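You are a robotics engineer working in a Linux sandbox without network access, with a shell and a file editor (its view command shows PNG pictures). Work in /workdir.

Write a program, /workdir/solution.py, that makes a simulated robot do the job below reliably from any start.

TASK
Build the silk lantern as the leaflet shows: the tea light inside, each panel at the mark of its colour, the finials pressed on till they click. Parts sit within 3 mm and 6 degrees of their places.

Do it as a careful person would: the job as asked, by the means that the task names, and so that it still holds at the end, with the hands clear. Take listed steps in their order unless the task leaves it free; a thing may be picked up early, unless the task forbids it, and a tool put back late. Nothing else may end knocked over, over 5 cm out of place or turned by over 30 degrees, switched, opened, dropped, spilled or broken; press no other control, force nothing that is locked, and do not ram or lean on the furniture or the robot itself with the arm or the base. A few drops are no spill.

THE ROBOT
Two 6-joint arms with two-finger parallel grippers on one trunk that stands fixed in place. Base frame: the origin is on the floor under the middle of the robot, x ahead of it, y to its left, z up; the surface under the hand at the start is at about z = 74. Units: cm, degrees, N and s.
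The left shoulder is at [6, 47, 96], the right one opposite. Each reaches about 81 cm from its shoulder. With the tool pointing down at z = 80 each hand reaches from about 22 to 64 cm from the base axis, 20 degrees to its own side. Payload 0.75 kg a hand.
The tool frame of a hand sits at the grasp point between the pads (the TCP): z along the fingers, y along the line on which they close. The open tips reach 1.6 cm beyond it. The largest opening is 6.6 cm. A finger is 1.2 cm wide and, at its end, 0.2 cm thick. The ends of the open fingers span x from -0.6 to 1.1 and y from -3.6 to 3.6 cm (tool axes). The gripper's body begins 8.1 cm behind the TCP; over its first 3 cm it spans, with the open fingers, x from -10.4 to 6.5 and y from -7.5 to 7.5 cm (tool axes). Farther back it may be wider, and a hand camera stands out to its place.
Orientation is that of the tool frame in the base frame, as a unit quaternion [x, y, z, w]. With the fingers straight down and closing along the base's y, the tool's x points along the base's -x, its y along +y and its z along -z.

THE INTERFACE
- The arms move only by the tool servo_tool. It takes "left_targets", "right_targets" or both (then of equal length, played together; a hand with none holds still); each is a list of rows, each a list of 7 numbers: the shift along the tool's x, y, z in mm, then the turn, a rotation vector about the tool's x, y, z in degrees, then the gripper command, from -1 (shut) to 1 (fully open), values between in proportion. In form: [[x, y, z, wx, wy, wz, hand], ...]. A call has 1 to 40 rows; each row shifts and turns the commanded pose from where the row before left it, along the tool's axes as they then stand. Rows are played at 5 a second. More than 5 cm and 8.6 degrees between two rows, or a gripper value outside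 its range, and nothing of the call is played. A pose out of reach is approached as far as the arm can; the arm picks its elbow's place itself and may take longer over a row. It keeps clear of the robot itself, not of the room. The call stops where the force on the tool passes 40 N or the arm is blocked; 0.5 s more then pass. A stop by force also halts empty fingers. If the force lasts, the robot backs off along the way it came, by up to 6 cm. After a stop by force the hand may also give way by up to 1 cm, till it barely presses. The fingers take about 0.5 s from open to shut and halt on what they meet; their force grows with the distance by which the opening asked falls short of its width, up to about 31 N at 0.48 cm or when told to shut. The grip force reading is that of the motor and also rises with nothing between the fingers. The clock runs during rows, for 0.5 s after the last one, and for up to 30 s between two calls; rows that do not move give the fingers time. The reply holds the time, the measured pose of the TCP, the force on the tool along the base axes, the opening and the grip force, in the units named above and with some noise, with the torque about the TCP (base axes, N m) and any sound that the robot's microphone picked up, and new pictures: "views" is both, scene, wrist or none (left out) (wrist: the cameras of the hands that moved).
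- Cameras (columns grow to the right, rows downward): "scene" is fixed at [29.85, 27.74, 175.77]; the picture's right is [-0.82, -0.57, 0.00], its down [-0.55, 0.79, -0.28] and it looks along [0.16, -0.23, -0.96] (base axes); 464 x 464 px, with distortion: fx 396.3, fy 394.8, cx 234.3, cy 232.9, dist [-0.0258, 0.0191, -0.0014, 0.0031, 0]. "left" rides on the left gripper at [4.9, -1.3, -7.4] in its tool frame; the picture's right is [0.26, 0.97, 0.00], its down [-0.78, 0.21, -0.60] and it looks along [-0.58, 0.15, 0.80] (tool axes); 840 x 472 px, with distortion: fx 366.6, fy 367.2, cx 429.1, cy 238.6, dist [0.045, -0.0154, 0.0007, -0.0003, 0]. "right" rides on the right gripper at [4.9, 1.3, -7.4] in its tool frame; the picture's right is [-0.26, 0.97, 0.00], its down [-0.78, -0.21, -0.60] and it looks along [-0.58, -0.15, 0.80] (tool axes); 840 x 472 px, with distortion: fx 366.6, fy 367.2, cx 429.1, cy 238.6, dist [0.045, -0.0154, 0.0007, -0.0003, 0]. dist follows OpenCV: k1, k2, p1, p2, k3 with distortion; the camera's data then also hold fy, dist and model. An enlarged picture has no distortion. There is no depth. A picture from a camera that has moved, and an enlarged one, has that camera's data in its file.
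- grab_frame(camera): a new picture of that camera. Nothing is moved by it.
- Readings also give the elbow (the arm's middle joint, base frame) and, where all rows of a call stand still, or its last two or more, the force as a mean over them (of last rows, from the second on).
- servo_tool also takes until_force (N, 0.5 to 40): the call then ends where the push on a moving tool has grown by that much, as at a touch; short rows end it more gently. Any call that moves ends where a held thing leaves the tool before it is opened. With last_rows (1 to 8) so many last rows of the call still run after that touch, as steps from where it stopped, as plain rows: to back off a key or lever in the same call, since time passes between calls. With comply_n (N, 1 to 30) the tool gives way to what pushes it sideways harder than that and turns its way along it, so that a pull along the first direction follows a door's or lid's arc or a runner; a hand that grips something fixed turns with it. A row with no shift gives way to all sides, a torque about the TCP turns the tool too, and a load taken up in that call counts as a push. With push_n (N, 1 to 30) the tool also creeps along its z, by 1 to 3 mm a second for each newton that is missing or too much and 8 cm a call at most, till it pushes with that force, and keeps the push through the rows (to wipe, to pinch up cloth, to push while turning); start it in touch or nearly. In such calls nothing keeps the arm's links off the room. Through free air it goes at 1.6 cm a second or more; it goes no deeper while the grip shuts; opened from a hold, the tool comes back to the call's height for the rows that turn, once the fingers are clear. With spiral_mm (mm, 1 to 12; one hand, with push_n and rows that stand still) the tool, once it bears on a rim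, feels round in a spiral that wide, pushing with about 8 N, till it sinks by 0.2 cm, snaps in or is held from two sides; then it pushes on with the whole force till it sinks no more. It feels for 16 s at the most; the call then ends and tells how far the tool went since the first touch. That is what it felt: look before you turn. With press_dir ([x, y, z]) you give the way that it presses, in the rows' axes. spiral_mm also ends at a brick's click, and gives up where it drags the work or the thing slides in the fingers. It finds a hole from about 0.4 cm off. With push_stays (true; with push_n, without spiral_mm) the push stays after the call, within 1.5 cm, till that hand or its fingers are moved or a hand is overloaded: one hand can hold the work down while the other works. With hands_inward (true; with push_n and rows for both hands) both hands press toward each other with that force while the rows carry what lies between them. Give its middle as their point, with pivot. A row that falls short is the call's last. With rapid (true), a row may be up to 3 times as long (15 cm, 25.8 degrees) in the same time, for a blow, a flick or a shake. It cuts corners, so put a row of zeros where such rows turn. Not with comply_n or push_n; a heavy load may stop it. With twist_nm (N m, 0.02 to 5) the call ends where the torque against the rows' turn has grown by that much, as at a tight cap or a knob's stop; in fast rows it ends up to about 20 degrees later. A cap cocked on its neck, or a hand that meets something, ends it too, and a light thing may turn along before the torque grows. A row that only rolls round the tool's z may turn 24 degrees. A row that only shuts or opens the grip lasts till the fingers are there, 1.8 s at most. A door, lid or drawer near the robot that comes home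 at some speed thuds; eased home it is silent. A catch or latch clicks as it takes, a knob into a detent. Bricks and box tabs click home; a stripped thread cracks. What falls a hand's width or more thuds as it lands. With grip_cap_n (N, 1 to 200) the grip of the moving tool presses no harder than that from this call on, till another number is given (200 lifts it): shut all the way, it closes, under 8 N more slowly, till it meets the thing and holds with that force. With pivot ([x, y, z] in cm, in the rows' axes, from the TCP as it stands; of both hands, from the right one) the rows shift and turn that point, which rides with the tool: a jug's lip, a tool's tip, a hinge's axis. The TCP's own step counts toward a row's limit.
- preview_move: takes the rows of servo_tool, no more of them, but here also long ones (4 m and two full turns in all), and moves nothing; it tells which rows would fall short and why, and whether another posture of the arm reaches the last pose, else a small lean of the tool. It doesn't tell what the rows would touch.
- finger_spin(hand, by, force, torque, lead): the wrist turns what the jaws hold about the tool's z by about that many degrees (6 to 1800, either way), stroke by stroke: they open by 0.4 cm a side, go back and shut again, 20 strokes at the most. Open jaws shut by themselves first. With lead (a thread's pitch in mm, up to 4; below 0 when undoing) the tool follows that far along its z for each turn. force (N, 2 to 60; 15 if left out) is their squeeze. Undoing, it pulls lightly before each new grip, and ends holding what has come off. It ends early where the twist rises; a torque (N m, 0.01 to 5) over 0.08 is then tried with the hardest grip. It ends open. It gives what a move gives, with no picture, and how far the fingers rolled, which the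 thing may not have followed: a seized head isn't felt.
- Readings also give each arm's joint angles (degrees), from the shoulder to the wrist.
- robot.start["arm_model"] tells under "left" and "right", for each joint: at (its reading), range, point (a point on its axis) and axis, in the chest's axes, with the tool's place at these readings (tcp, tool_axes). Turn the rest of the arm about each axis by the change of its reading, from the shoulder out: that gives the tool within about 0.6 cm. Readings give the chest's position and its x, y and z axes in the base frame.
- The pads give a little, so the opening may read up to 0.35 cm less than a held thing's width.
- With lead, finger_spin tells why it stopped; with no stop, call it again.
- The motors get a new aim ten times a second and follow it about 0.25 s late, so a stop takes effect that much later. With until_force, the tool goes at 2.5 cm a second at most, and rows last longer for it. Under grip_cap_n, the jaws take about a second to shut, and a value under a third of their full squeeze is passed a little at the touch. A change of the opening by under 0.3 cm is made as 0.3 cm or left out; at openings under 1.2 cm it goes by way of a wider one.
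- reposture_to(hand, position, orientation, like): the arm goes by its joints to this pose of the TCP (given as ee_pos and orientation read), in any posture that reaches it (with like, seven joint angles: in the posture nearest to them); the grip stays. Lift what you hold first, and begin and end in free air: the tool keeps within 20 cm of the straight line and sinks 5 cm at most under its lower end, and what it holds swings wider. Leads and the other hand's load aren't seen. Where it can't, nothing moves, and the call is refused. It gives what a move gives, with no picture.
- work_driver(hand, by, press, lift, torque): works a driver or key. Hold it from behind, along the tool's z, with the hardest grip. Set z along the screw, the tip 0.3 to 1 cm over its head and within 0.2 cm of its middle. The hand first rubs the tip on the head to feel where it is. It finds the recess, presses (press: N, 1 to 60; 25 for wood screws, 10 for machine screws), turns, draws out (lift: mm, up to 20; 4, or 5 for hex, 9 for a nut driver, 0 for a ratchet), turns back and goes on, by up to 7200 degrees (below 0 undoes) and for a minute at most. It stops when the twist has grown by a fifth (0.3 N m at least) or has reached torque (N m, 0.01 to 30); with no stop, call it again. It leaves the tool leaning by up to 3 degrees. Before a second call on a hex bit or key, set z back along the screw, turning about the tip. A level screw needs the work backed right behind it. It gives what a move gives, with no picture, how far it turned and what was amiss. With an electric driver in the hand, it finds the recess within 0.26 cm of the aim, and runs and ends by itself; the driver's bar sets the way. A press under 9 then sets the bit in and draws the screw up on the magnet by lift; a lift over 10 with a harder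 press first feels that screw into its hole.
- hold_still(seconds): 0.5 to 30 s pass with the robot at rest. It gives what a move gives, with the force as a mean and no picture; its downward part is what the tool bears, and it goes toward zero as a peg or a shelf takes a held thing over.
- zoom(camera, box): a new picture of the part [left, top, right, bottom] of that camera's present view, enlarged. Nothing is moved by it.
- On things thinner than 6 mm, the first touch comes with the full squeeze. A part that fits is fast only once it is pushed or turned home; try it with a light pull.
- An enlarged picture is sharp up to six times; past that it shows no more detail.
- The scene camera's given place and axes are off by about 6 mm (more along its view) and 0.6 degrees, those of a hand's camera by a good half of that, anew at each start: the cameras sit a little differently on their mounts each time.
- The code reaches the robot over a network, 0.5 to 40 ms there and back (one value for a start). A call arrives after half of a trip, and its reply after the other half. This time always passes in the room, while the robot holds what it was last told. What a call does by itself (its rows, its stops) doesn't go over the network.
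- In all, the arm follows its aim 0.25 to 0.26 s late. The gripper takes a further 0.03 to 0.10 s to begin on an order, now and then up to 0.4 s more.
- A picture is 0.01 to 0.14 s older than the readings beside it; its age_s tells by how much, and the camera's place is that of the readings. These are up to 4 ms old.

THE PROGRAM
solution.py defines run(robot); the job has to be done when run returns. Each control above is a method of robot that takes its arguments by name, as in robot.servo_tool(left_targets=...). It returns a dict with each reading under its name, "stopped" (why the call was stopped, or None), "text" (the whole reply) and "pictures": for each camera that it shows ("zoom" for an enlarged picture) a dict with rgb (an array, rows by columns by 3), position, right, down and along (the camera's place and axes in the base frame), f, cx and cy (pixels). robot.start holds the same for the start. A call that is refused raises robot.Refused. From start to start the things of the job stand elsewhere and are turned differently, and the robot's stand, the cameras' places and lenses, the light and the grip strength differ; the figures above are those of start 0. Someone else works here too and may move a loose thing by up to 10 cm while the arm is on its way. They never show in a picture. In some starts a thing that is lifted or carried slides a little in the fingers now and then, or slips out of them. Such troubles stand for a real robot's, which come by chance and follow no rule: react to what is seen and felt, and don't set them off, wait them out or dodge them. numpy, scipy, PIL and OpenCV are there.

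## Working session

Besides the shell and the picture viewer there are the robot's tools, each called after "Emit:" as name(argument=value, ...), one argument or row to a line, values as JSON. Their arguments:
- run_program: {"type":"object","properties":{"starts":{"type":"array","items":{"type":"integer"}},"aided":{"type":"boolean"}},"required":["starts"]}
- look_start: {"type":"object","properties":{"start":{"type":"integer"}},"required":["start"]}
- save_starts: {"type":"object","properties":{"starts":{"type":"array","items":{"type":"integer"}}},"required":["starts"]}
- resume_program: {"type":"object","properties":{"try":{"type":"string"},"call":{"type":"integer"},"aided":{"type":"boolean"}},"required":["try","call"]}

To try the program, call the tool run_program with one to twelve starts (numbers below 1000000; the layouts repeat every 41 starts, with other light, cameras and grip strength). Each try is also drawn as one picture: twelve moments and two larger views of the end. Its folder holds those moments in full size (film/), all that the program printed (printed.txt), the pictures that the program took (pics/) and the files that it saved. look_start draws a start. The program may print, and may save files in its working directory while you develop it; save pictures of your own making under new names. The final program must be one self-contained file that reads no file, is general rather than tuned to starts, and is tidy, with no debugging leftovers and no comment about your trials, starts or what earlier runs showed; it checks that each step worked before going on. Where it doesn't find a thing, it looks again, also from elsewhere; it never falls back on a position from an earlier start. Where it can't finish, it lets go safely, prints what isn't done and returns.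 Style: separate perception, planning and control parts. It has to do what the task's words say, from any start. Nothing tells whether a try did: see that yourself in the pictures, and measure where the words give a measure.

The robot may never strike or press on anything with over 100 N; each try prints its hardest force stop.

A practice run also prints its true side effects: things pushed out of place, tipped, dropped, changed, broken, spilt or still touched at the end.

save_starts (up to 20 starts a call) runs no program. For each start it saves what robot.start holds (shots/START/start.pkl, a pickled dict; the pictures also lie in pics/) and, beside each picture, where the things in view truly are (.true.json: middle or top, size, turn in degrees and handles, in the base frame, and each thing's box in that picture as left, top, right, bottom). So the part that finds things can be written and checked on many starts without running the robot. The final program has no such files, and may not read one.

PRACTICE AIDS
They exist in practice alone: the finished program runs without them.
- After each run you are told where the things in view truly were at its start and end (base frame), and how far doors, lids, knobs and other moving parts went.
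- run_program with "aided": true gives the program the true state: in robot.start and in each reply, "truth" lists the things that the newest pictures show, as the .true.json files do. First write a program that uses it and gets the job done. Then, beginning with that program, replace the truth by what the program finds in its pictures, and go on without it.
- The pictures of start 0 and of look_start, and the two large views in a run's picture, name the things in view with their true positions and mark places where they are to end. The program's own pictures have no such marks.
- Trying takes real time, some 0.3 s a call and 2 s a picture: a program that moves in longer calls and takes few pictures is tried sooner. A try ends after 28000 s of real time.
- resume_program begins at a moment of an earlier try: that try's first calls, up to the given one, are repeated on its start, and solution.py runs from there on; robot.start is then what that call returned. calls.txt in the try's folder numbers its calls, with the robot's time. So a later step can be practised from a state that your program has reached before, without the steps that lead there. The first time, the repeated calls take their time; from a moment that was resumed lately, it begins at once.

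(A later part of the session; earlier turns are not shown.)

```bash
cd /workdir && cat src/a_geometry.py src/b_shapes.py
```

```text
"""Builds the silk lantern: tea light, four posts, four panels, top frame, four finials.

The parts of the program:
  geometry    poses and the kinematics of the arms
  shapes      models of the parts and of the hand
  perception  fits the models to the hand cameras' pictures; a Kalman filter holds
              the poses of all things together with the errors of the arms' readings
  planning    grasps, resting places and paths that are in reach and clear
  control     moves the arms and makes up for the friction of their joints
  task        the steps of the leaflet, each one checked before the next

Lengths are in cm and angles in radians. A pose is a 4 x 4 matrix.
"""
import itertools
from collections import namedtuple
from contextlib import contextmanager, suppress

import cv2
import numpy as np
from scipy.ndimage import gaussian_filter1d
from scipy.optimize import lsq_linear
from scipy.spatial.transform import Rotation

# =============================================================================
# Geometry
# =============================================================================

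DEG = np.pi / 180
EX, EY, EZ = np.eye(3)
norm = np.linalg.norm


def turn(rotvec):
    return cv2.Rodrigues(np.asarray(rotvec, float))[0]


def rotvec(rotation):
    return Rotation.from_matrix(rotation).as_rotvec()


def pose_of(position=(0, 0, 0), rotation=None):
    pose = np.eye(4)
    pose[:3, 3] = position
    if rotation is not None:
        pose[:3, :3] = rotation
    return pose


def spin(axis, angle):
    return pose_of(rotation=turn(axis * angle))


def flat_pose(x, y, z, yaw):
    return pose_of((x, y, z), turn(EZ * yaw))


def inverse(pose):
    rotation = pose[:3, :3].T
    return pose_of(-rotation @ pose[:3, 3], rotation)


def carry(pose, points):
    return np.asarray(points) @ pose[:3, :3].T + pose[:3, 3]


def shifted(pose, shift):
    return pose_of(pose[:3, 3] + shift, pose[:3, :3])


def nudged(pose, step):
    """The pose shifted by step[:3] and turned by step[3:] about its own origin."""
    return pose_of(pose[:3, 3] + step[:3], turn(step[3:]) @ pose[:3, :3])


def step_between(start, end):
    return np.r_[end[:3, 3] - start[:3, 3], rotvec(end[:3, :3] @ start[:3, :3].T)]


def lever(offset):
    """Maps a step at one point of a body to the step at the point `offset` further on."""
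    x, y, z = offset
    matrix = np.eye(6)
    matrix[:3, 3:] = [[0, z, -y], [-z, 0, x], [y, -x, 0]]
    return matrix


def both_axes(rotation):
    return np.kron(np.eye(2), rotation)


def yaw_of(pose):
    return np.arctan2(pose[1, 0], pose[0, 0])


def tilt_of(pose):
    return np.arccos(np.clip(pose[2, 2], -1, 1))


def wrapped(angle, period=2 * np.pi):
    return (angle + period / 2) % period - period / 2


def between(start, end, part):
    return nudged(start, part * step_between(start, end))


class Kinematics:
    """One arm: waist, shoulder, elbow, forearm roll, wrist pitch and wrist roll."""

    AXES = np.array([EZ, EY, EY, EZ, EY, EZ])
    LINKS = np.array([[0, 0, 0], [6, 0, 30], [0, 0, 30], [0, 0, 0], [0, 0, 20], [0, 0, 0.]])
    LOW = np.array([-170, -95, 26, -170, 14, -165]) * DEG
    HIGH = np.array([170, 66, 160, 170, 120, 165]) * DEG

    def __init__(self, name):
        self.side = 1 if name == "left" else -1
        self.shoulder = np.array([6, 47 * self.side, 96.])
        self.signs = np.array([-self.side, 1, 1, -self.side, 1, -self.side])

    def from_readings(self, degrees):
        return np.delete(degrees, 2) * self.signs * DEG

    def to_readings(self, joints):
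        return np.insert(joints * self.signs / DEG, 2, 0)

    def chain(self, joints):
        """The tool's pose and its Jacobian."""
        rotation, point, axes, points = np.eye(3), self.shoulder, [], []
        for angle, axis, link in zip(joints, self.AXES, self.LINKS):
            axes.append(rotation @ axis)
            points.append(point)
            rotation = rotation @ turn(axis * angle)
            point = point + rotation @ link
        jacobian = np.c_[np.cross(axes, point - np.array(points)), axes].T
        return pose_of(point, rotation), jacobian

    def tool(self, joints):
        return self.chain(joints)[0]

    def wrist(self, poses):
        """Where the wrist is, seen from the shoulder."""
        return poses[..., :3, 3] - self.LINKS[4, 2] * poses[..., :3, 2] - self.shoulder

    def solve(self, poses):
        """The joint angles for one or many tool poses; NaN where one is too far away."""
        upper, fore = norm(self.LINKS[1]), norm(self.LINKS[2])
        kink = np.arctan2(self.LINKS[1, 0], self.LINKS[1, 2])
        x, y, z = np.moveaxis(self.wrist(poses), -1, 0)
        cosine = (x * x + y * y + z * z - upper ** 2 - fore ** 2) / (2 * upper * fore)
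        waist, bend = np.arctan2(y, x), np.arccos(np.where(np.abs(cosine) <= 1, cosine, np.nan))
        lean = np.arctan2(np.hypot(x, y), z) - np.arctan2(fore * np.sin(bend), upper + fore * cosine)
        cw, sw, cp, sp = np.cos(waist), np.sin(waist), np.cos(lean + bend), np.sin(lean + bend)
        forearm = np.stack([cw * cp, sw * cp, -sp, -sw, cw, 0 * sw, cw * sp, sw * sp, cp], axis=-1)
        m = forearm.reshape(*waist.shape, 3, 3) @ poses[..., :3, :3]
        return np.stack([waist, lean - kink, bend + kink, np.arctan2(m[..., 1, 2], m[..., 0, 2]),
                         np.arccos(np.clip(m[..., 2, 2], -1, 1)),
                         np.arctan2(m[..., 2, 1], -m[..., 2, 0])], axis=-1)

    def margin(self, joints):
        """How far the joints are inside their working range; negative outside it."""
        return np.nan_to_num(np.minimum(joints - self.LOW, self.HIGH - joints).min(axis=-1), nan=-1.)


# =============================================================================
# Shapes
# =============================================================================

TABLE = 74.0
PLATE_TOP, RECESS, SEAT, ROD_TOP, ROD_SPOT = 1.8, 1.2, 1.4, 12.65, 5.0
POST_HEIGHT, PANEL_HEIGHT, PANEL_HALF = 9.5, 9.0, 4.25
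FRAME_THICK, BOARD_THICK = 0.8, 0.8
COLOURS = ("yellow", "red", "black", "blue")

# Directions in log RGB in which a material stands out from what is around it.
BRIGHT = np.ones(3) / 3
STANDS_OUT = {"gold": np.array([.5, .3, -.8]), "yellow": np.array([.3, .5, -.8]),
              "red": np.array([.8, -.6, -.2]), "blue": np.array([-.7, -.1, .8]),
              "black": -BRIGHT}
ANY = np.zeros(3)


def square(half, x=0., y=0., half_y=None):
    return np.array([[1, -1], [1, 1], [-1, 1], [-1, -1]]) * [half, half_y or half] + [x, y]


class Shape:
    """A thing's edges, coloured spots and solid boxes, in its own frame.

    Each edge sample knows the two faces that meet there, which tell from where it is seen,
    and may know on which side of it the colour is stronger in the direction of its key.
    """

    SPACING = 0.2
    FIELDS = ("point", "tangent", "face1", "face2", "side", "key", "crease", "length", "line")

    def __init__(self, turns=1, flips=False, height=0.):
        self.rows, self.boxes, self.spots = [], [], []
        self.round, self.height = turns > 4, height
        upends = [np.eye(4), pose_of(EZ * height, turn(EX * np.pi))][:1 + flips]
        self.symmetries = np.array([upend @ spin(EZ, 2 * np.pi * k / turns)
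                                    for upend in upends for k in range(turns)])

    def edge(self, start, end, face1, face2, key=ANY, side=None, crease=True, line=None):
        start, end = np.array(start, float), np.array(end, float)
        length = norm(end - start)
        count = int(np.ceil(length / self.SPACING))
        side = -(face1 + face2) if side is None else side
        line = len(self.rows) if line is None else line
        for part in (np.arange(count) + .5) / count:
            self.rows.append((start + part * (end - start), (end - start) / length, face1, face2,
                              side, key, crease, length / count, line))

    def prism(self, outline, bottom, top, frame=np.eye(4), key=ANY, crease=True, foot=True):
        """Edges of an upright prism; its outline runs anticlockwise, a hole's clockwise."""
        corners, up = carry(frame, np.c_[outline, np.zeros(len(outline))]), frame[:3, 2]
        walls = np.cross(np.roll(corners, -1, axis=0) - corners, up)
        walls /= norm(walls, axis=1, keepdims=True)
        for i, (a, b) in enumerate(zip(corners, np.roll(corners, -1, axis=0))):
            self.edge(a + top * up, b + top * up, up, walls[i], key, crease=crease)
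            if foot:
                self.edge(a + bottom * up, b + bottom * up, -up, walls[i], key, crease=crease)
            if np.cross(walls[i - 1], walls[i]) @ up > 0:
                self.edge(a + bottom * up, a + top * up, walls[i - 1], walls[i], key,
                          crease=crease)

    def decal(self, corners, face, key):
        """A flat outline, anticlockwise about its face, with the key stronger inside."""
        for a, b in zip(corners, np.roll(corners, -1, axis=0)):
            self.edge(a, b, face, face, key, side=np.cross(face, b - a))

    def ring(self, centre, radius, face, key=ANY):
        angles = np.linspace(0, 2 * np.pi, 12 + int(20 * radius), endpoint=False)
        across = turn(EX * np.pi) if face[2] < 0 else np.eye(3)
        corners = centre + radius * 1.005 * np.c_[np.cos(angles), np.sin(angles), 0 * angles] @ across
        first = len(self.rows)
        for i, (a, b) in enumerate(zip(corners, np.roll(corners, -1, axis=0))):
            self.edge(a, b, face, face, key, np.cross(face, b - a), line=first + 4 * i // len(angles))

    def lathe(self, profile, x=0., y=0., key=ANY, creases=(), sides=48):
        """A turned body; the profile lists (radius, height) from the bottom up."""
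        profile, first = np.array(profile, float), len(self.rows)
        slopes = np.diff(profile, axis=0)
        slopes /= norm(slopes, axis=1, keepdims=True)

        def at(i, angle):
            return [x + profile[i, 0] * np.cos(angle), y + profile[i, 0] * np.sin(angle), profile[i, 1]]

        def face(i, angle):
            return np.array([slopes[i, 1] * np.cos(angle), slopes[i, 1] * np.sin(angle), -slopes[i, 0]])

        half = np.pi / sides
        for angle in np.arange(sides) * 2 * half:
            for i in range(len(slopes)):
                if slopes[i, 1] > 0:
                    self.edge(at(i, angle), at(i + 1, angle), face(i, angle - half),
                              face(i, angle + half), key, crease=False)
                if i:
                    self.edge(at(i, angle), at(i, angle + 2 * half), face(i - 1, angle + half),
                              face(i, angle + half), key, crease=i in creases,
                              line=first + 4 * i + int(angle / np.pi * 2))

    def box(self, centre, half, frame=np.eye(4)):
        self.boxes.append((carry(frame, centre), np.abs(frame[:3, :3] @ half)))

    def paint(self, material, points, face=ANY):
        self.spots += [(point, face, material) for point in np.array(points, float)]

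    def finish(self):
        for name, column in zip(self.FIELDS, zip(*self.rows)):
            setattr(self, name, np.array(column))
        if self.spots:
            self.spot, self.facing, self.material = map(np.array, zip(*self.spots))
        self.boxes = np.array(self.boxes).reshape(-1, 2, 3)
        low, high = self.point.min(axis=0), self.point.max(axis=0)
        self.middle, self.radius = (low + high) / 2, norm(high - low) / 2
        return self


QUARTERS = [spin(EZ, k * np.pi / 2) for k in range(4)]

# Where the parts belong, in the frame of the base.
SEATS = {"light": [pose_of(EZ * RECESS)],
         "post": [quarter @ pose_of((ROD_SPOT, ROD_SPOT, SEAT)) for quarter in QUARTERS],
         "panel": [quarter @ flat_pose(ROD_SPOT, 0, PLATE_TOP, np.pi / 2) for quarter in QUARTERS],
         "frame": [pose_of(EZ * (SEAT + POST_HEIGHT))],
         "finial": [quarter @ pose_of((ROD_SPOT, ROD_SPOT, SEAT + POST_HEIGHT + FRAME_THICK))
                    for quarter in QUARTERS]}


def at_height(outline, z):
    return np.c_[outline, np.full(len(outline), z)]


def base_shape():
    shape = Shape(4)
    shape.prism(square(7.4), 0, PLATE_TOP)
    shape.box((0, 0, PLATE_TOP / 2), (7.4, 7.4, PLATE_TOP / 2))
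    shape.ring(EZ * PLATE_TOP, 2.05, EZ)
    for quarter in QUARTERS:
        mark = PLATE_TOP + .03
        shape.decal(carry(quarter, at_height(square(.85, 6.45, 0, 2.15), mark)), EZ, BRIGHT)
        shape.decal(carry(quarter, at_height(square(.7, 6.45, 0, 2.0), mark)), EZ, -BRIGHT)
        shape.decal(carry(quarter, at_height(square(1.18, ROD_SPOT, ROD_SPOT), PLATE_TOP)), EZ, ANY)
        x, y, _ = carry(quarter, (ROD_SPOT, ROD_SPOT, 0))
        shape.lathe([(.3, PLATE_TOP), (.3, ROD_TOP - .1), (.2, ROD_TOP), (0, ROD_TOP)], x, y,
                    creases=(2,), sides=20)
        shape.box((x, y, ROD_TOP / 2), (.26, .26, ROD_TOP / 2))
        shape.paint("brown", carry(quarter, at_height(
            [(3, 0), (2.5, 2.5), (6.7, 3), (6.7, -3), (6.8, 6.8), (0.8, 0.8)], PLATE_TOP)))
        shape.paint("not brown", carry(quarter, [(6.45, 0, mark), (6.45, 1.2, mark), (6.45, -1.2, mark)]))
    return shape.finish()


def post_shape():
    shape, half, groove, core = Shape(4, True, POST_HEIGHT), 1.1, .21, .7
    side = at_height([(half, -half), (half, -groove), (core, -groove), (core, groove), (half, groove)], 0)
    outline = np.vstack([carry(quarter, side) for quarter in QUARTERS])[:, :2]
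    shape.prism(outline, 0, POST_HEIGHT)
    shape.box((0, 0, POST_HEIGHT / 2), (core, core, POST_HEIGHT / 2))
    for z, face in ((POST_HEIGHT, EZ), (0, -EZ)):
        shape.ring(EZ * z, .37, face, -BRIGHT)
        shape.paint("shade", [(0, 0, z)] * 2, face)
        shape.paint("wood", at_height(square(.7), z), face)
    for quarter in QUARTERS:
        wing, face = (half - groove) / 2, quarter[:3, 0]
        shape.box((half - wing, half - wing, POST_HEIGHT / 2), (wing, wing, POST_HEIGHT / 2), quarter)
        for z in (2, 5, 8):
            shape.paint("wood", carry(quarter, [(half, .65, z), (half, -.65, z)]), face)
            shape.paint("shade", carry(quarter, [(half - .1, 0, z)]), face)
    return shape.finish()


def panel_shape(colour):
    shape, middle, border = Shape(2, False, PANEL_HEIGHT), PANEL_HEIGHT / 2, .8
    upright = spin(EX, np.pi / 2)
    shape.prism(square(PANEL_HALF, 0, middle, middle), -.15, .15, upright, STANDS_OUT[colour], False)
    for frame in (upright, spin(EZ, np.pi) @ upright):
        window = at_height(square(PANEL_HALF - border, 0, middle, middle - border), .15)
        shape.decal(carry(frame, window), frame[:3, 2], -STANDS_OUT[colour])
    shape.box((0, 0, middle), (PANEL_HALF, .15, middle))
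    rim, top = PANEL_HALF - border / 2, PANEL_HEIGHT - border / 2
    shape.paint(colour, [(x, 0, top) for x in np.linspace(-rim, rim, 7)])
    shape.paint(colour, [(x, 0, z) for x in (-rim, rim) for z in (3, 5, 7)])
    shape.paint("not " + colour, [(x, y, PANEL_HEIGHT + .5) for x in (-2, 2) for y in (-1, 1)])
    return shape.finish()


def frame_shape():
    shape = Shape(4, False, FRAME_THICK)
    shape.prism(square(6.6), 0, FRAME_THICK)
    shape.prism(square(3.6)[::-1], 0, FRAME_THICK)
    for quarter in QUARTERS:
        shape.ring(carry(quarter, (ROD_SPOT, ROD_SPOT, FRAME_THICK)), .38, EZ)
        shape.box((5.1, 0, FRAME_THICK / 2), (1.5, 6.6, FRAME_THICK / 2), quarter)
        shape.paint("brown", carry(quarter, at_height(
            [(4.2, 0), (6, 0), (4.2, 3), (6, 3), (4.2, -3), (6, -3), (6, 6)], FRAME_THICK)))
        shape.paint("not brown", carry(quarter, at_height([(2.2, 0), (2, 2)], FRAME_THICK)))
    return shape.finish()


def finial_shape():
    shape = Shape(24, False, 2.1)
    shape.lathe([(0, 0), (.9, 0), (.9, 1.4), (.76, 1.8), (.4, 2.1), (0, 2.1)], key=STANDS_OUT["gold"])
    shape.box((0, 0, 1.0), (.7, .7, 1.0))
    shape.paint("gold", [(0, 0, .5), (0, 0, 1), (0, 0, 1.6), *at_height(square(.4), 1)])
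    return shape.finish()


def light_shape():
    shape = Shape(24, False, 1.9)
    shape.lathe([(0, 0), (1.9, 0), (1.9, 1.9), (0, 1.9)], creases=(1, 2))
    shape.box((0, 0, .95), (1.5, 1.5, .95))
    shape.box((0, 0, 2.8), (.3, .3, 1.0))
    shape.paint("flame", [(0, 0, 2.7), (0, 0, 3.1)])
    shape.paint("white", [*at_height(square(.9), 1.9), *at_height(square(1.1), .8)])
    return shape.finish()


def board_shape(half_x, half_y):
    shape = Shape(2)
    shape.prism(square(half_x, half_y=half_y), 0, BOARD_THICK, foot=False)
    shape.box((0, 0, BOARD_THICK / 2), (half_x, half_y, BOARD_THICK / 2))
    for margin, material in ((-.9, "wood"), (1.5, "not wood")):
        corners = square(half_x + margin, half_y=half_y + margin)
        for part in (0, .25, .5, .75):
            shape.paint(material, at_height(corners + part * (np.roll(corners, 1, 0) - corners), BOARD_THICK))
    return shape.finish()


class Gripper:
    """The hand in its tool frame."""

    TIP, PAD_MIDDLE, OPEN = 1.65, .3, 6.6
    # A finger from its tip to its knuckle: z, the least and the greatest x, its thickness.
    FINGER = np.array([(TIP, -.2, .8, .2), (-4.1, -2.25, 2.0, 2.6)])
    KNUCKLE = np.array([(-4.1, -2.25, 2.0, 2.6), (-4.7, -2.5, 2.8, 2.6), (-5.3, -2.7, 3.05, 2.6),
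                        (-6.2, -3.0, 2.8, 2.6)])
    # The edges of a finger that its camera sees, and the side on which the finger lies.
    EDGES = (((.789, .195, TIP), (1.646, 1.93, -2.5), -EX), ((-.15, 0, TIP), (.75, 0, TIP), -EZ),
             ((-.19, -.015, TIP), (-1.663, .389, -2.5), EY))
    # Centres and half sizes of the rail, the camera, the bracket opposite it and the wrist.
    BODY = np.array([((0, 0, -8.9), (2.0, 7.5, 1.4)), ((4.9, 0, -8.4), (1.7, 2.8, 1.6)),
                     ((-6.5, 0, -11.8), (3.9, 3.2, 2.3)), ((0, 0, -15), (4, 4, 5))])

    @staticmethod
    def corners(sections, gap, side):
        return np.array([(x, side * (gap / 2 + y), z) for z, low, high, thick in sections
                         for x in (low, high) for y in (0, thick)])

    @classmethod
    def shape(cls, gap):
        shape = Shape()
        for mirror in ((1, 1, 1), (1, -1, 1)):
            for start, end, into in cls.EDGES:
                shape.edge((start + EY * gap / 2) * mirror, (end + EY * gap / 2) * mirror,
                           EX - EZ, EX - EZ, -BRIGHT, side=into * mirror)
        return shape.finish()

    @classmethod
    def boxes(cls, gap):
        return np.concatenate([cls.BODY, [((.3, side * (gap / 2 + half), z), (2 * half, half, 2.3))
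                                          for side in (1, -1) for z, half in ((-.7, .8), (-5.3, 1.4))]])

    @classmethod
    def balls(cls, gap):
        """Balls (x, y, z, radius) that line the hand, with the room to be left around it."""
        sections = np.vstack([cls.FINGER, cls.KNUCKLE[1:]])[::-1]
        balls = []
        for z in np.arange(cls.TIP, -7, -.55):
            low, high, thick = (np.interp(z, sections[:, 0], sections[:, k]) for k in (1, 2, 3))
            room = min(.03 + .1 * (cls.TIP - z), .45)
            balls += [(x, side * (gap / 2 + y), z, room) for side in (1, -1) for y in (0, thick)
                      for x in np.linspace(low, high, 2 + int((high - low) / .8))]
        return np.vstack([balls] + [box_balls(centre, half - .5, 1.3, .9) for centre, half in cls.BODY])


def box_balls(centre, half, spacing, radius):
    """Balls on the surface of a box."""
    axes = [np.linspace(-1, 1, 2 + int(2 * size / spacing)) for size in half]
    grid = np.stack(np.meshgrid(*axes), axis=-1).reshape(-1, 3)
    points = centre + half * grid[np.abs(grid).max(axis=1) == 1]
    return np.c_[points, np.full(len(points), radius)]
```

```bash
cd /workdir && cat src/c_perception.py src/d_scene.py
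```

```text
# =============================================================================
# Perception
# =============================================================================

# Materials by log red/green, log green/blue and log brightness against the table: mean and spread.
FEATURES = np.array([[1, -1, 0], [0, 1, -1], BRIGHT], np.float32)
MATERIALS = {"table": ((0, 0, -.05), (.022, .022, .3)), "finger": ((.1, -.03, -1.2), (.03, .03, .2)),
             "brown": ((.34, .12, -.53), (.05, .045, .2)), "wood": ((.28, .26, -.15), (.06, .06, .3)),
             "shade": ((.34, .3, -1.1), (.09, .12, .25)), "gold": ((.31, .69, -.28), (.06, .11, .3)),
             "white": ((.12, -.02, .3), (.04, .04, .2)), "flame": ((.27, .38, -.07), (.06, .08, .25)),
             "yellow": ((.22, 1.08, -.3), (.07, .22, .35)), "red": ((1.2, -.1, -.7), (.22, .12, .35)),
             "blue": ((-.39, -.6, -.5), (.12, .12, .35)), "black": ((.14, -.05, -1.2), (.05, .05, .3))}


class View:
    """One picture of a hand camera. Points are given in the camera's frame."""

    BINS = 8

    def __init__(self, picture):
        self.rgb = picture["rgb"]
        self.height, self.width = self.rgb.shape[:2]
        self.focal = np.array([picture["f"], picture.get("fy", picture["f"])])
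        self.centre = np.array([picture["cx"], picture["cy"]]) - .5
        self.dist = np.array(picture.get("dist", np.zeros(5)), float)
        self.linear = (65535 * (np.arange(256) / 255) ** 2.2).astype(np.uint16)[self.rgb]
        self.hidden = np.zeros((self.height, self.width), np.uint8)
        self.reference = self.colour = self.distances = None

    def log_rgb(self):
        return np.log(cv2.GaussianBlur(self.rgb.astype(np.float32), (0, 0), 1.) + 12)

    def project(self, points):
        k1, k2, p1, p2, _ = self.dist
        depth = np.maximum(points[..., 2], .3)
        x, y = points[..., 0] / depth, points[..., 1] / depth
        r2 = np.minimum(x * x + y * y, 2.)
        gain = 1 + r2 * (k1 + r2 * k2)
        bent = np.stack([x * gain + 2 * p1 * x * y + p2 * (r2 + 2 * x * x),
                         y * gain + p1 * (r2 + 2 * y * y) + 2 * p2 * x * y], axis=-1)
        return bent * self.focal + self.centre

    def jacobian(self, points, origin):
        """Pixels per step of the body that carries the points, shape (n, 2, 6)."""
        shifts = (self.project(points[:, None] + 1e-3 * np.eye(3)) - self.project(points)[:, None]) / 1e-3
        shifts = shifts.transpose(0, 2, 1)
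        return np.concatenate([shifts, np.cross((points - origin)[:, None], shifts)], axis=2)

    def cover(self, points):
        hull = cv2.convexHull(np.clip(self.project(points), -5000, 5000).astype(np.int32))
        cv2.fillConvexPoly(self.hidden, hull, 1)
        cv2.polylines(self.hidden, [hull], True, 1, 9)

    def read(self, image, pixels):
        columns = np.clip(pixels[..., 0] + .5, 0, self.width - 1).astype(int)
        rows = np.clip(pixels[..., 1] + .5, 0, self.height - 1).astype(int)
        return image[rows, columns]

    def shows(self, pixels):
        inside = np.all((pixels > 3) & (pixels < [self.width - 4, self.height - 4]), axis=-1)
        return inside & (self.read(self.hidden, pixels) == 0)

    def balance(self, reference, finger_pixels):
        """Measures colours against the table's; if that is not known, the fingers tell it roughly."""
        features, reaches = cv2.transform(self.log_rgb(), FEATURES), (.025,)
        if reference is None:
            reference = np.median(self.read(features, finger_pixels), axis=0) - MATERIALS["finger"][0]
            reaches = (.06, .03, .025)
        for reach in reaches:
            sample = features[::4, ::4][self.hidden[::4, ::4] == 0]
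            sample = sample[np.all(np.abs(sample - reference) < (reach, reach, .7), axis=1)]
            if len(sample) > 600:
                reference = np.median(sample, axis=0)
        self.reference = reference.astype(np.float32)
        self.colour = (features - self.reference).astype(np.float16)

    def material(self, name, pixels=None):
        """How much some pixels, or all of them, look like the material, from 0 to 1."""
        if name.startswith("not "):
            return 1 - self.material(name[4:], pixels)
        mean, spread = np.array(MATERIALS[name], np.float32)
        away = ((self.colour if pixels is None else self.read(self.colour, pixels)) - mean) / spread
        return 1 / (1 + (np.einsum("...i,...i", away, away) / 5) ** 3)

    def pixels_of(self, name):
        return (self.material(name) > .5) & (self.hidden == 0)

    def rays(self, pixels):
        matrix = np.array([[self.focal[0], 0, self.centre[0]], [0, self.focal[1], self.centre[1]], [0, 0, 1]])
        flat = cv2.undistortPoints(pixels[:, None].astype(float), matrix, self.dist)[:, 0]
        return np.c_[flat, np.ones(len(flat))]

    def edge_distances(self):
        """For each of several directions, the distance to the nearest edge, in quarter pixels."""
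        if self.distances is None:
            log = self.log_rgb()
            dx, dy = (cv2.Sobel(log, cv2.CV_32F, *order, scale=1000 / 8) for order in ((1, 0), (0, 1)))
            edges = (cv2.Canny(dx.astype(np.int16), dy.astype(np.int16), 14, 30, L2gradient=True) > 0)
            edges &= self.hidden == 0
            doubled = np.arctan2(2 * (dx * dy)[edges].sum(1), (dx * dx - dy * dy)[edges].sum(1))
            maps = np.ones((self.BINS, self.height, self.width), np.uint8)
            for k in range(self.BINS):
                maps[k][edges] = np.abs(wrapped(doubled / 2 - k * np.pi / self.BINS, np.pi)) > 22 * DEG
            self.distances = np.array([cv2.convertScaleAbs(np.minimum(cv2.distanceTransform(m, cv2.DIST_L2, 3), 99), alpha=4)
                                       for m in maps])
        return self.distances

    def find_edges(self, pixels, normals, keys, reach):
        """The offset of the best edge near each pixel along its normal, and its contrast."""
        offsets = np.arange(-np.ceil(reach) - 3, np.ceil(reach) + 3.1, .5)
        tangents = normals[:, ::-1] * [1, -1]
        line = pixels[:, None] + offsets[:, None] * normals[:, None]
        profile = np.mean([cv2.remap(self.linear, (line + along * tangents[:, None]).astype(np.float32),
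                                     None, cv2.INTER_LINEAR, borderMode=cv2.BORDER_REPLICATE)
                           for along in (-1.5, -.5, .5, 1.5)], axis=0) / 65535
        slope = gaussian_filter1d(profile, 1.5, axis=1, order=1)
        level = gaussian_filter1d(profile, 3., axis=1) + .012
        relative, keyed = slope / level, np.any(keys, axis=1)[:, None]
        contrast = np.where(keyed, np.einsum("nkc,nc->nk", relative, keys), norm(relative, axis=2) / 3 ** .5)
        peaks = (contrast >= np.roll(contrast, 1, axis=1)) & (contrast >= np.roll(contrast, -1, axis=1))
        merit = np.sqrt(np.maximum(contrast, 0)) * np.exp(-(offsets / reach) ** 2)
        merit *= peaks & (np.abs(offsets) <= reach + .5)
        best, rows = np.clip(merit.argmax(axis=1), 4, len(offsets) - 5), np.arange(len(pixels))
        # Blur acts on linear light, so that is where the edge's exact place is taken from.
        direction = np.where(keyed, keys, relative[rows, best]) / level[rows, best]
        rise = np.einsum("nkc,nc->nk", slope, direction)
        near = best[:, None] + np.arange(-2, 3)
        top = near[rows, rise[rows[:, None], near].argmax(axis=1)]
        before, peak, after = rise[rows, top - 1], rise[rows, top], rise[rows, top + 1]
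        fraction = np.clip(.5 * (before - after) / np.minimum(before - 2 * peak + after, -1e-9), -1, 1)
        return offsets[top] + .5 * fraction, np.where(merit.max(axis=1) > 0, contrast[rows, best], 0)


def blocked(eye, points, boxes, shrink):
    """Which points lie behind one of the boxes, seen from the eye."""
    rays = points - eye
    rays = np.where(np.abs(rays) < 1e-9, 1e-9, rays)[:, None]
    half = boxes[:, 1] - shrink
    first, second = (boxes[:, 0] - half - eye) / rays, (boxes[:, 0] + half - eye) / rays
    enter, leave = np.minimum(first, second).max(axis=2), np.maximum(first, second).min(axis=2)
    return np.any((enter < leave) & (enter < 1) & (leave > 0), axis=1)


Fit = namedtuple("Fit", "pose information pull seen matched")


class Fitter:
    """Fits one shape to one view. Poses are in the camera's frame."""

    FLOOR = np.r_[[.008] * 3, [.04 * DEG] * 3]

    def __init__(self, view, shape, others=()):
        self.view, self.shape, self.others = view, shape, others

    def in_sight(self, points, own_pose=None):
        """Which of some points nothing hides."""
        clear = self.view.shows(self.view.project(points)) & (points[:, 2] > 1.5)
        bodies = [(boxes, pose, -.04) for boxes, pose in self.others]
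        if own_pose is not None and len(self.shape.boxes):
            bodies.append((self.shape.boxes, own_pose, .04))
        for boxes, pose, shrink in bodies:
            back = inverse(pose)
            clear[clear] = ~blocked(back[:3, 3], carry(back, points[clear]), boxes, shrink)
        return clear

    def likeness(self, poses, exact=False):
        """How well the colours agree at each of the poses, and what share of the spots is in sight."""
        view, shape = self.view, self.shape
        turned = poses[:, :3, :3].transpose(0, 2, 1)
        points = shape.spot @ turned + poses[:, None, :3, 3]
        pixels = view.project(points)
        facing = np.sum(points * (shape.facing @ turned), axis=2) <= 0
        shown = self.in_sight(points.reshape(-1, 3)).reshape(facing.shape) if exact else view.shows(pixels)
        shown &= facing
        scores = []
        for material in np.unique(shape.material):
            these = shape.material == material
            values = view.material(material, pixels[:, these]) * shown[:, these]
            scores.append((values.sum(axis=1) + .25) / (shown[:, these].sum(axis=1) + .5))
        return np.prod(scores, axis=0) ** (1 / len(scores)), shown.sum(axis=1) / facing.sum(axis=1)

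    def samples(self, pose):
        """The edge samples to be seen, their keys, and the pixels of edge each stands for."""
        shape = self.shape
        sight = inverse(pose)[:3, 3] - shape.point
        front1, front2 = np.sum(sight * shape.face1, axis=1) > 0, np.sum(sight * shape.face2, axis=1) > 0
        index = np.flatnonzero((front1 != front2) | (front1 & shape.crease))
        index = index[self.in_sight(carry(pose, shape.point[index]), pose)]
        ends = [self.view.project(carry(pose, shape.point[index] + sign * shape.length[index, None]
                                        * shape.tangent[index] / 2)) for sign in (1, -1)]
        lengths = norm(ends[0] - ends[1], axis=1)
        strides = np.floor(np.cumsum(np.minimum(lengths, 3)) / 3)
        keep = np.diff(strides, prepend=0) > 0
        index, lengths = index[keep], np.maximum(lengths[keep], 3)
        flat = np.all(shape.face1[index] == shape.face2[index], axis=1)
        keyed = flat | (front1 != front2)[index]
        return index, shape.key[index] * keyed[:, None], lengths

    def traces(self, pose, index):
        """Pixels, edge normals (towards the keyed side) and Jacobians of some samples."""
        points = carry(pose, self.shape.point[index])
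        jacobian = self.view.jacobian(points, pose[:3, 3])
        tangents, sides = (np.einsum("nij,nj->ni", jacobian[:, :, :3], vectors[index] @ pose[:3, :3].T)
                           for vectors in (self.shape.tangent, self.shape.side))
        normals = tangents[:, ::-1] * [1, -1] / (norm(tangents, axis=1, keepdims=True) + 1e-9)
        normals *= np.where(np.sum(normals * sides, axis=1) < 0, -1, 1)[:, None]
        return self.view.project(points), normals, jacobian

    def search(self, prior, spread, rng):
        """A few poses within the prior's spread at which the outline lies on edges."""
        index, _, lengths = self.samples(prior)
        if len(index) < 6:
            return []
        index = index[np.searchsorted(np.cumsum(lengths), (np.arange(130) + .5) / 130 * lengths.sum())]
        _, _, jacobian = self.traces(prior, index)
        root = np.linalg.cholesky(spread + 1e-10 * np.eye(6))
        pixels_per_sigma, axes = np.linalg.svd((jacobian @ root).reshape(-1, 6) / len(index) ** .5,
                                               full_matrices=False)[1:]
        if pixels_per_sigma[0] < 1.2:
            return [prior]
        root = root @ axes.T
        cloud = rng.normal(size=(int(np.clip(400 * pixels_per_sigma[0], 1200, 6000)), 6)) * 1.3
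        blur = max(2., .45 * pixels_per_sigma[0])
        while True:
            scores = self.chamfer(prior, index, cloud @ root.T, blur) - .004 * np.sum(cloud ** 2, axis=1)
            cloud = cloud[np.argsort(-scores)]
            leaders = cloud[distinct(cloud[:400] * pixels_per_sigma, blur, 40)]
            if blur < 1.6:
                break
            blur *= .62
            jitter = np.minimum(blur / (pixels_per_sigma + 1e-9), .6)
            parents = leaders[(rng.random(1000) ** 2 * len(leaders)).astype(int)]
            cloud = np.vstack([leaders, parents + rng.normal(size=parents.shape) * jitter * .7])
        leaders = leaders[distinct(leaders * pixels_per_sigma, 3., 3)]
        return [prior] + [nudged(prior, root @ leader) for leader in leaders]

    def chamfer(self, pose, index, steps, blur):
        """How well the samples lie on edges of their direction after each of the steps."""
        view, normals = self.view, self.traces(pose, index)[1]
        bins = np.round(np.arctan2(normals[:, 1], normals[:, 0]) / np.pi * view.BINS).astype(int) % view.BINS
        turns = Rotation.from_rotvec(steps[:, 3:]).as_matrix() @ pose[:3, :3]
        points = self.shape.point[index] @ turns.transpose(0, 2, 1) + (pose[:3, 3] + steps[:, :3])[:, None]
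        pixels = view.project(points.astype(np.float32))
        columns = np.clip(pixels[..., 0] + .5, 0, view.width - 1).astype(int)
        rows = np.clip(pixels[..., 1] + .5, 0, view.height - 1).astype(int)
        closeness = 1 / (1 + (view.edge_distances()[bins, rows, columns] / (4 * blur)) ** 2)
        return np.where(view.shows(pixels), closeness, .3).mean(axis=1)

    def refine(self, pose, prior, spread):
        """Pulls the shape onto the nearest edges."""
        stiffness = np.linalg.inv(spread + 1e-10 * np.eye(6))
        for stage, reach in enumerate((3.5, 2.5, 2., 1.5)):
            if stage in (0, 2):
                index, keys, lengths = self.samples(pose)
                if len(index) < 6:
                    return None
            pixels, normals, jacobian = self.traces(pose, index)
            offsets, contrast = self.view.find_edges(pixels, normals, keys, reach)
            rows = np.einsum("ni,nij->nj", normals, jacobian)
            trust = contrast ** 2 / (contrast ** 2 + .012 ** 2)
            away, step = step_between(prior, pose), np.zeros(6)
            for tolerance in (reach, .6 * reach, .45 * reach):
                weights = trust / (1 + ((offsets - rows @ step) / tolerance) ** 2) ** 2
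                # The samples of one line share their bias, so a long line counts for little more.
                shared = np.bincount(self.shape.line[index], weights)[self.shape.line[index]]
                weights /= .4 ** 2 + shared * .2 ** 2
                information = (rows.T * weights) @ rows
                pull = (rows.T * weights) @ offsets
                step = np.linalg.solve(information + stiffness, pull - stiffness @ away)
            pose = nudged(pose, step)
        hits = trust * np.exp(-.5 * ((offsets - rows @ step) / .8) ** 2)
        self.debug = pixels, hits, offsets - rows @ step, index, contrast
        soften = np.linalg.inv(2 * np.eye(6) + information * self.FLOOR ** 2)
        return Fit(pose, soften @ information, soften @ (pull - information @ step), lengths.sum(),
                   hits @ lengths / lengths.sum())

    def locate(self, prior, spread, rng):
        """The best fit within the prior's spread, or None if too little would be in sight."""
        stiffness = np.linalg.inv(spread + 1e-10 * np.eye(6))

        def merit(fit):
            away = step_between(prior, fit.pose)
            return fit.matched - .004 * away @ stiffness @ away

        fits = [self.refine(pose, prior, spread) for pose in self.search(prior, spread, rng)]
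        return max(filter(None, fits), key=merit, default=None)


def distinct(points, spacing, most):
    """Indices of the first points that keep the spacing from those before them."""
    free, chosen = np.ones(len(points), bool), []
    while free.any() and len(chosen) < most:
        chosen.append(free.argmax())
        free &= norm(points - points[chosen[-1]], axis=1) > spacing
    return chosen


def doubt(shift, angle, offset=(0, 0, 0)):
    """The covariance of a pose that lies at `offset` from a point known to so many cm and degrees."""
    root = lever(offset) * np.r_[np.broadcast_to(shift, 3), np.broadcast_to(angle, 3) * DEG]
    return root @ root.T


class Node:
    """A pose that the filter estimates, relative to its parent or else to the robot's base."""

    def __init__(self, scene):
        self.scene, self.parent, self.local = scene, None, np.eye(4)
        self.block = slice(6 * len(scene.nodes), 6 * len(scene.nodes) + 6)
        scene.nodes.append(self)
        scene.covariance = np.pad(scene.covariance, (0, 6))

    def pose(self):
        return self.parent.pose() @ self.local if self.parent else self.local

    def jacobian(self):
        """The step of the pose for a step of the filter's state."""
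        if self.parent:
            rotation = self.parent.pose()[:3, :3]
            jacobian = lever(rotation @ self.local[:3, 3]) @ self.parent.jacobian()
        else:
            rotation, jacobian = np.eye(3), np.zeros((6, len(self.scene.covariance)))
        jacobian[:, self.block] = both_axes(rotation)
        return jacobian

    def correct(self, step):
        self.local = nudged(self.local, step)

    def fade(self, keep):
        self.scene.covariance[self.block] *= keep
        self.scene.covariance[:, self.block] *= keep

    def loosen(self, spread):
        self.scene.covariance[self.block, self.block] += spread

    def reset(self, parent, local, spread):
        self.parent, self.local = parent, local
        self.fade(0)
        self.loosen(spread)


class Thing(Node):
    """A part or a board. Its slack is how far it may shift without being lost from sight."""

    def __init__(self, scene, name, kind, shape):
        super().__init__(scene)
        self.name, self.kind, self.shape = name, kind, shape
        self.known, self.slack, self.last_seen = False, None, None

    def put(self, parent, local, spread, slack):
        self.reset(parent, local, spread)
        self.known, self.slack = True, slack

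    def forget(self):
        self.known, self.last_seen = False, self.centre()

    def centre(self):
        return carry(self.pose(), self.shape.middle)


class Limb(Node):
    """An arm's readings and their errors: an offset in each joint, a little flex, the camera's mount."""

    OFFSETS = np.array([1., .7, .7, 2.2, 1.5, 3.]) * DEG
    FLEX = doubt(.08, .2)

    def __init__(self, scene, name, start):
        super().__init__(scene)
        self.name, self.kinematics = name, Kinematics(name)
        self.offsets, self.joints = np.zeros(6), None
        self.loosen(np.diag(self.OFFSETS ** 2))
        self.tool, self.camera, self.fingers = Node(scene), Node(scene), Node(scene)
        self.tool.reset(self, np.eye(4), self.FLEX)
        self.fingers.reset(self.tool, np.eye(4), doubt(.03, .1))
        picture = start["pictures"][name]
        axes = Rotation.from_matrix(np.array([picture[axis] for axis in ("right", "down", "along")]).T)
        mount = inverse(self.read_pose(start)) @ pose_of(picture["position"], axes.as_matrix())
        self.camera.reset(self.tool, mount, doubt(.35, .3))
        self.read(start)

    def read_pose(self, reply):
        return pose_of(reply[self.name + "_ee_pos"],
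                       Rotation.from_quat(reply[self.name + "_orientation"]).as_matrix())

    def read(self, reply):
        """Takes the joint angles from a reply; they and the pose are both rounded, so both are used."""
        rough = self.kinematics.from_readings(reply[self.name + "_joint angles"])
        pose, jacobian = self.kinematics.chain(rough)
        weights = np.diag(doubt(.005, .04)) ** -.5
        self.assume(rough + np.linalg.lstsq(
            np.vstack([jacobian * weights[:, None], np.eye(6) / (.03 * DEG)]),
            np.r_[step_between(pose, self.read_pose(reply)) * weights, np.zeros(6)], rcond=None)[0])
        self.gap = reply[self.name + "_finger_gap"]
        self.force = np.array(reply.get(self.name + "_mean force", reply[self.name + "_wrist_force"]))

    def assume(self, joints):
        """The farther the joints go, the less is known of the flex."""
        if self.joints is not None:
            keep = np.exp(-np.abs(joints - self.joints) @ [1, 1, 1, .5, .5, .3] / (60 * DEG))
            self.tool.local = between(np.eye(4), self.tool.local, keep)
            self.tool.fade(keep)
            self.tool.loosen(self.FLEX * (1 - keep ** 2))
        self.joints = joints

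    def pose(self):
        return self.kinematics.tool(self.joints + self.offsets)

    def jacobian(self):
        jacobian = np.zeros((6, len(self.scene.covariance)))
        jacobian[:, self.block] = self.kinematics.chain(self.joints + self.offsets)[1]
        return jacobian

    def correct(self, step):
        self.offsets = self.offsets + step

    def joints_for(self, poses):
        """The joint readings at which the tool truly has these poses."""
        return self.kinematics.solve(poses @ inverse(self.tool.local)) - self.offsets

    def bearings(self, tool=None):
        """The level directions away from the shoulder and around it at a tool pose, and the distance."""
        away = ((self.tool.pose() if tool is None else tool)[:3, 3] - self.kinematics.shoulder) * (1, 1, 0)
        return away / norm(away), np.cross(EZ, away) / norm(away), norm(away)

    def above(self, tool, height):
        """A pose over another and a little outward, from which shoulder and elbow both go down to it."""
        return shifted(tool, EZ * height + self.bearings(tool)[0] * (.08 + .08 * height))

    def tool_at(self, joints):
        return self.kinematics.tool(joints + self.offsets) @ self.tool.local


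class Scene:
    """A Kalman filter over the errors of both arms and the poses of all things."""

    def __init__(self, start):
        self.nodes, self.covariance = [], np.zeros((0, 0))
        self.limbs = {name: Limb(self, name, start) for name in ("left", "right")}
        post, finial = post_shape(), finial_shape()
        self.base = Thing(self, "base", "base", base_shape())
        self.boards = [Thing(self, "post board", "board", board_shape(14, 11.5)),
                       Thing(self, "panel board", "board", board_shape(14, 7.5))]
        self.light = Thing(self, "tea light", "light", light_shape())
        self.posts = [Thing(self, "post", "post", post) for _ in range(4)]
        self.panels = {colour: Thing(self, colour + " panel", "panel", panel_shape(colour))
                       for colour in COLOURS}
        self.frame = Thing(self, "top frame", "frame", frame_shape())
        self.finials = [Thing(self, "finial", "finial", finial) for _ in range(4)]
        self.things = [node for node in self.nodes if isinstance(node, Thing)]

    def read(self, reply):
        for limb in self.limbs.values():
            limb.read(reply)

    @contextmanager
    def supposing(self):
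        """Whatever is learnt within this block is forgotten after it."""
        covariance, states = self.covariance.copy(), [dict(vars(node)) for node in self.nodes]
        yield
        self.covariance = covariance
        for node, state in zip(self.nodes, states):
            vars(node).update(state)

    def known(self):
        return [thing for thing in self.things if thing.known and (thing.parent is not self.base or self.base.known)]

    def held(self, limb):
        return [thing for thing in self.known() if thing.parent is limb.tool]

    def holder(self, thing):
        return next((limb for limb in self.limbs.values() if thing.known and thing.parent is limb.tool), None)

    def offset(self, thing, seat):
        """By how many cm and radians a part on the base misses a seat."""
        steps = np.array([step_between(seat, thing.local @ turned) for turned in thing.shape.symmetries])
        step = steps[norm(steps[:, 3:], axis=1).argmin()]
        return norm(step[:3]), norm(step[3:5] if thing.shape.round else step[3:])

    def sits(self, thing, seat):
        return thing.known and thing.parent is self.base and np.all(np.less(self.offset(thing, seat), (.25, 5.5 * DEG)))

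    def is_seated(self, thing):
        return any(self.sits(thing, seat) for seat in SEATS.get(thing.kind, ()))

    def free_seats(self, kind):
        return [seat for seat in SEATS[kind]
                if not any(self.sits(thing, seat) for thing in self.things if thing.kind == kind)]

    def relative(self, camera, node):
        """A node's pose in a camera's frame, and its Jacobian."""
        eye, pose = camera.pose(), node.pose()
        jacobian = node.jacobian() - lever(pose[:3, 3] - eye[:3, 3]) @ camera.jacobian()
        return inverse(eye) @ pose, both_axes(eye[:3, :3].T) @ jacobian

    def expect(self, camera, node):
        pose, jacobian = self.relative(camera, node)
        return pose, jacobian @ self.covariance @ jacobian.T

    def surprise(self, camera, node, fit):
        """Chi-square of a fit against what was expected."""
        pose, spread = self.expect(camera, node)
        away = step_between(pose, fit.pose)
        return away @ np.linalg.solve(np.eye(6) + fit.information @ spread, fit.information) @ away

    def absorb(self, camera, node, fit):
        total = np.zeros(len(self.covariance))
        for _ in range(3):
            pose, jacobian = self.relative(camera, node)
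            across = self.covariance @ jacobian.T
            gain = across @ np.linalg.inv(np.eye(6) + fit.information @ jacobian @ across)
            step = gain @ (fit.information @ (step_between(pose, fit.pose) + jacobian @ total) + fit.pull)
            for each in self.nodes:
                each.correct((step - total)[each.block])
            total = step
        self.covariance -= gain @ fit.information @ across.T
        self.covariance = (self.covariance + self.covariance.T) / 2

    def solids(self, but=()):
        """The boxes and poses of all known things and of both hands."""
        solids = [(thing.shape.boxes, thing.pose()) for thing in self.known() if thing not in but]
        return solids + [(Gripper.boxes(limb.gap), limb.tool.pose())
                         for limb in self.limbs.values() if limb not in but]

    def ground(self, points):
        """The height of the table or of a board under each point."""
        heights = np.full(len(points), TABLE)
        for board in self.boards:
            if board.known:
                inside = np.abs(carry(inverse(board.pose()), points)[:, :2]) < board.shape.boxes[0, 1, :2]
                heights[inside.all(axis=1)] = TABLE + BOARD_THICK
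        return heights
```

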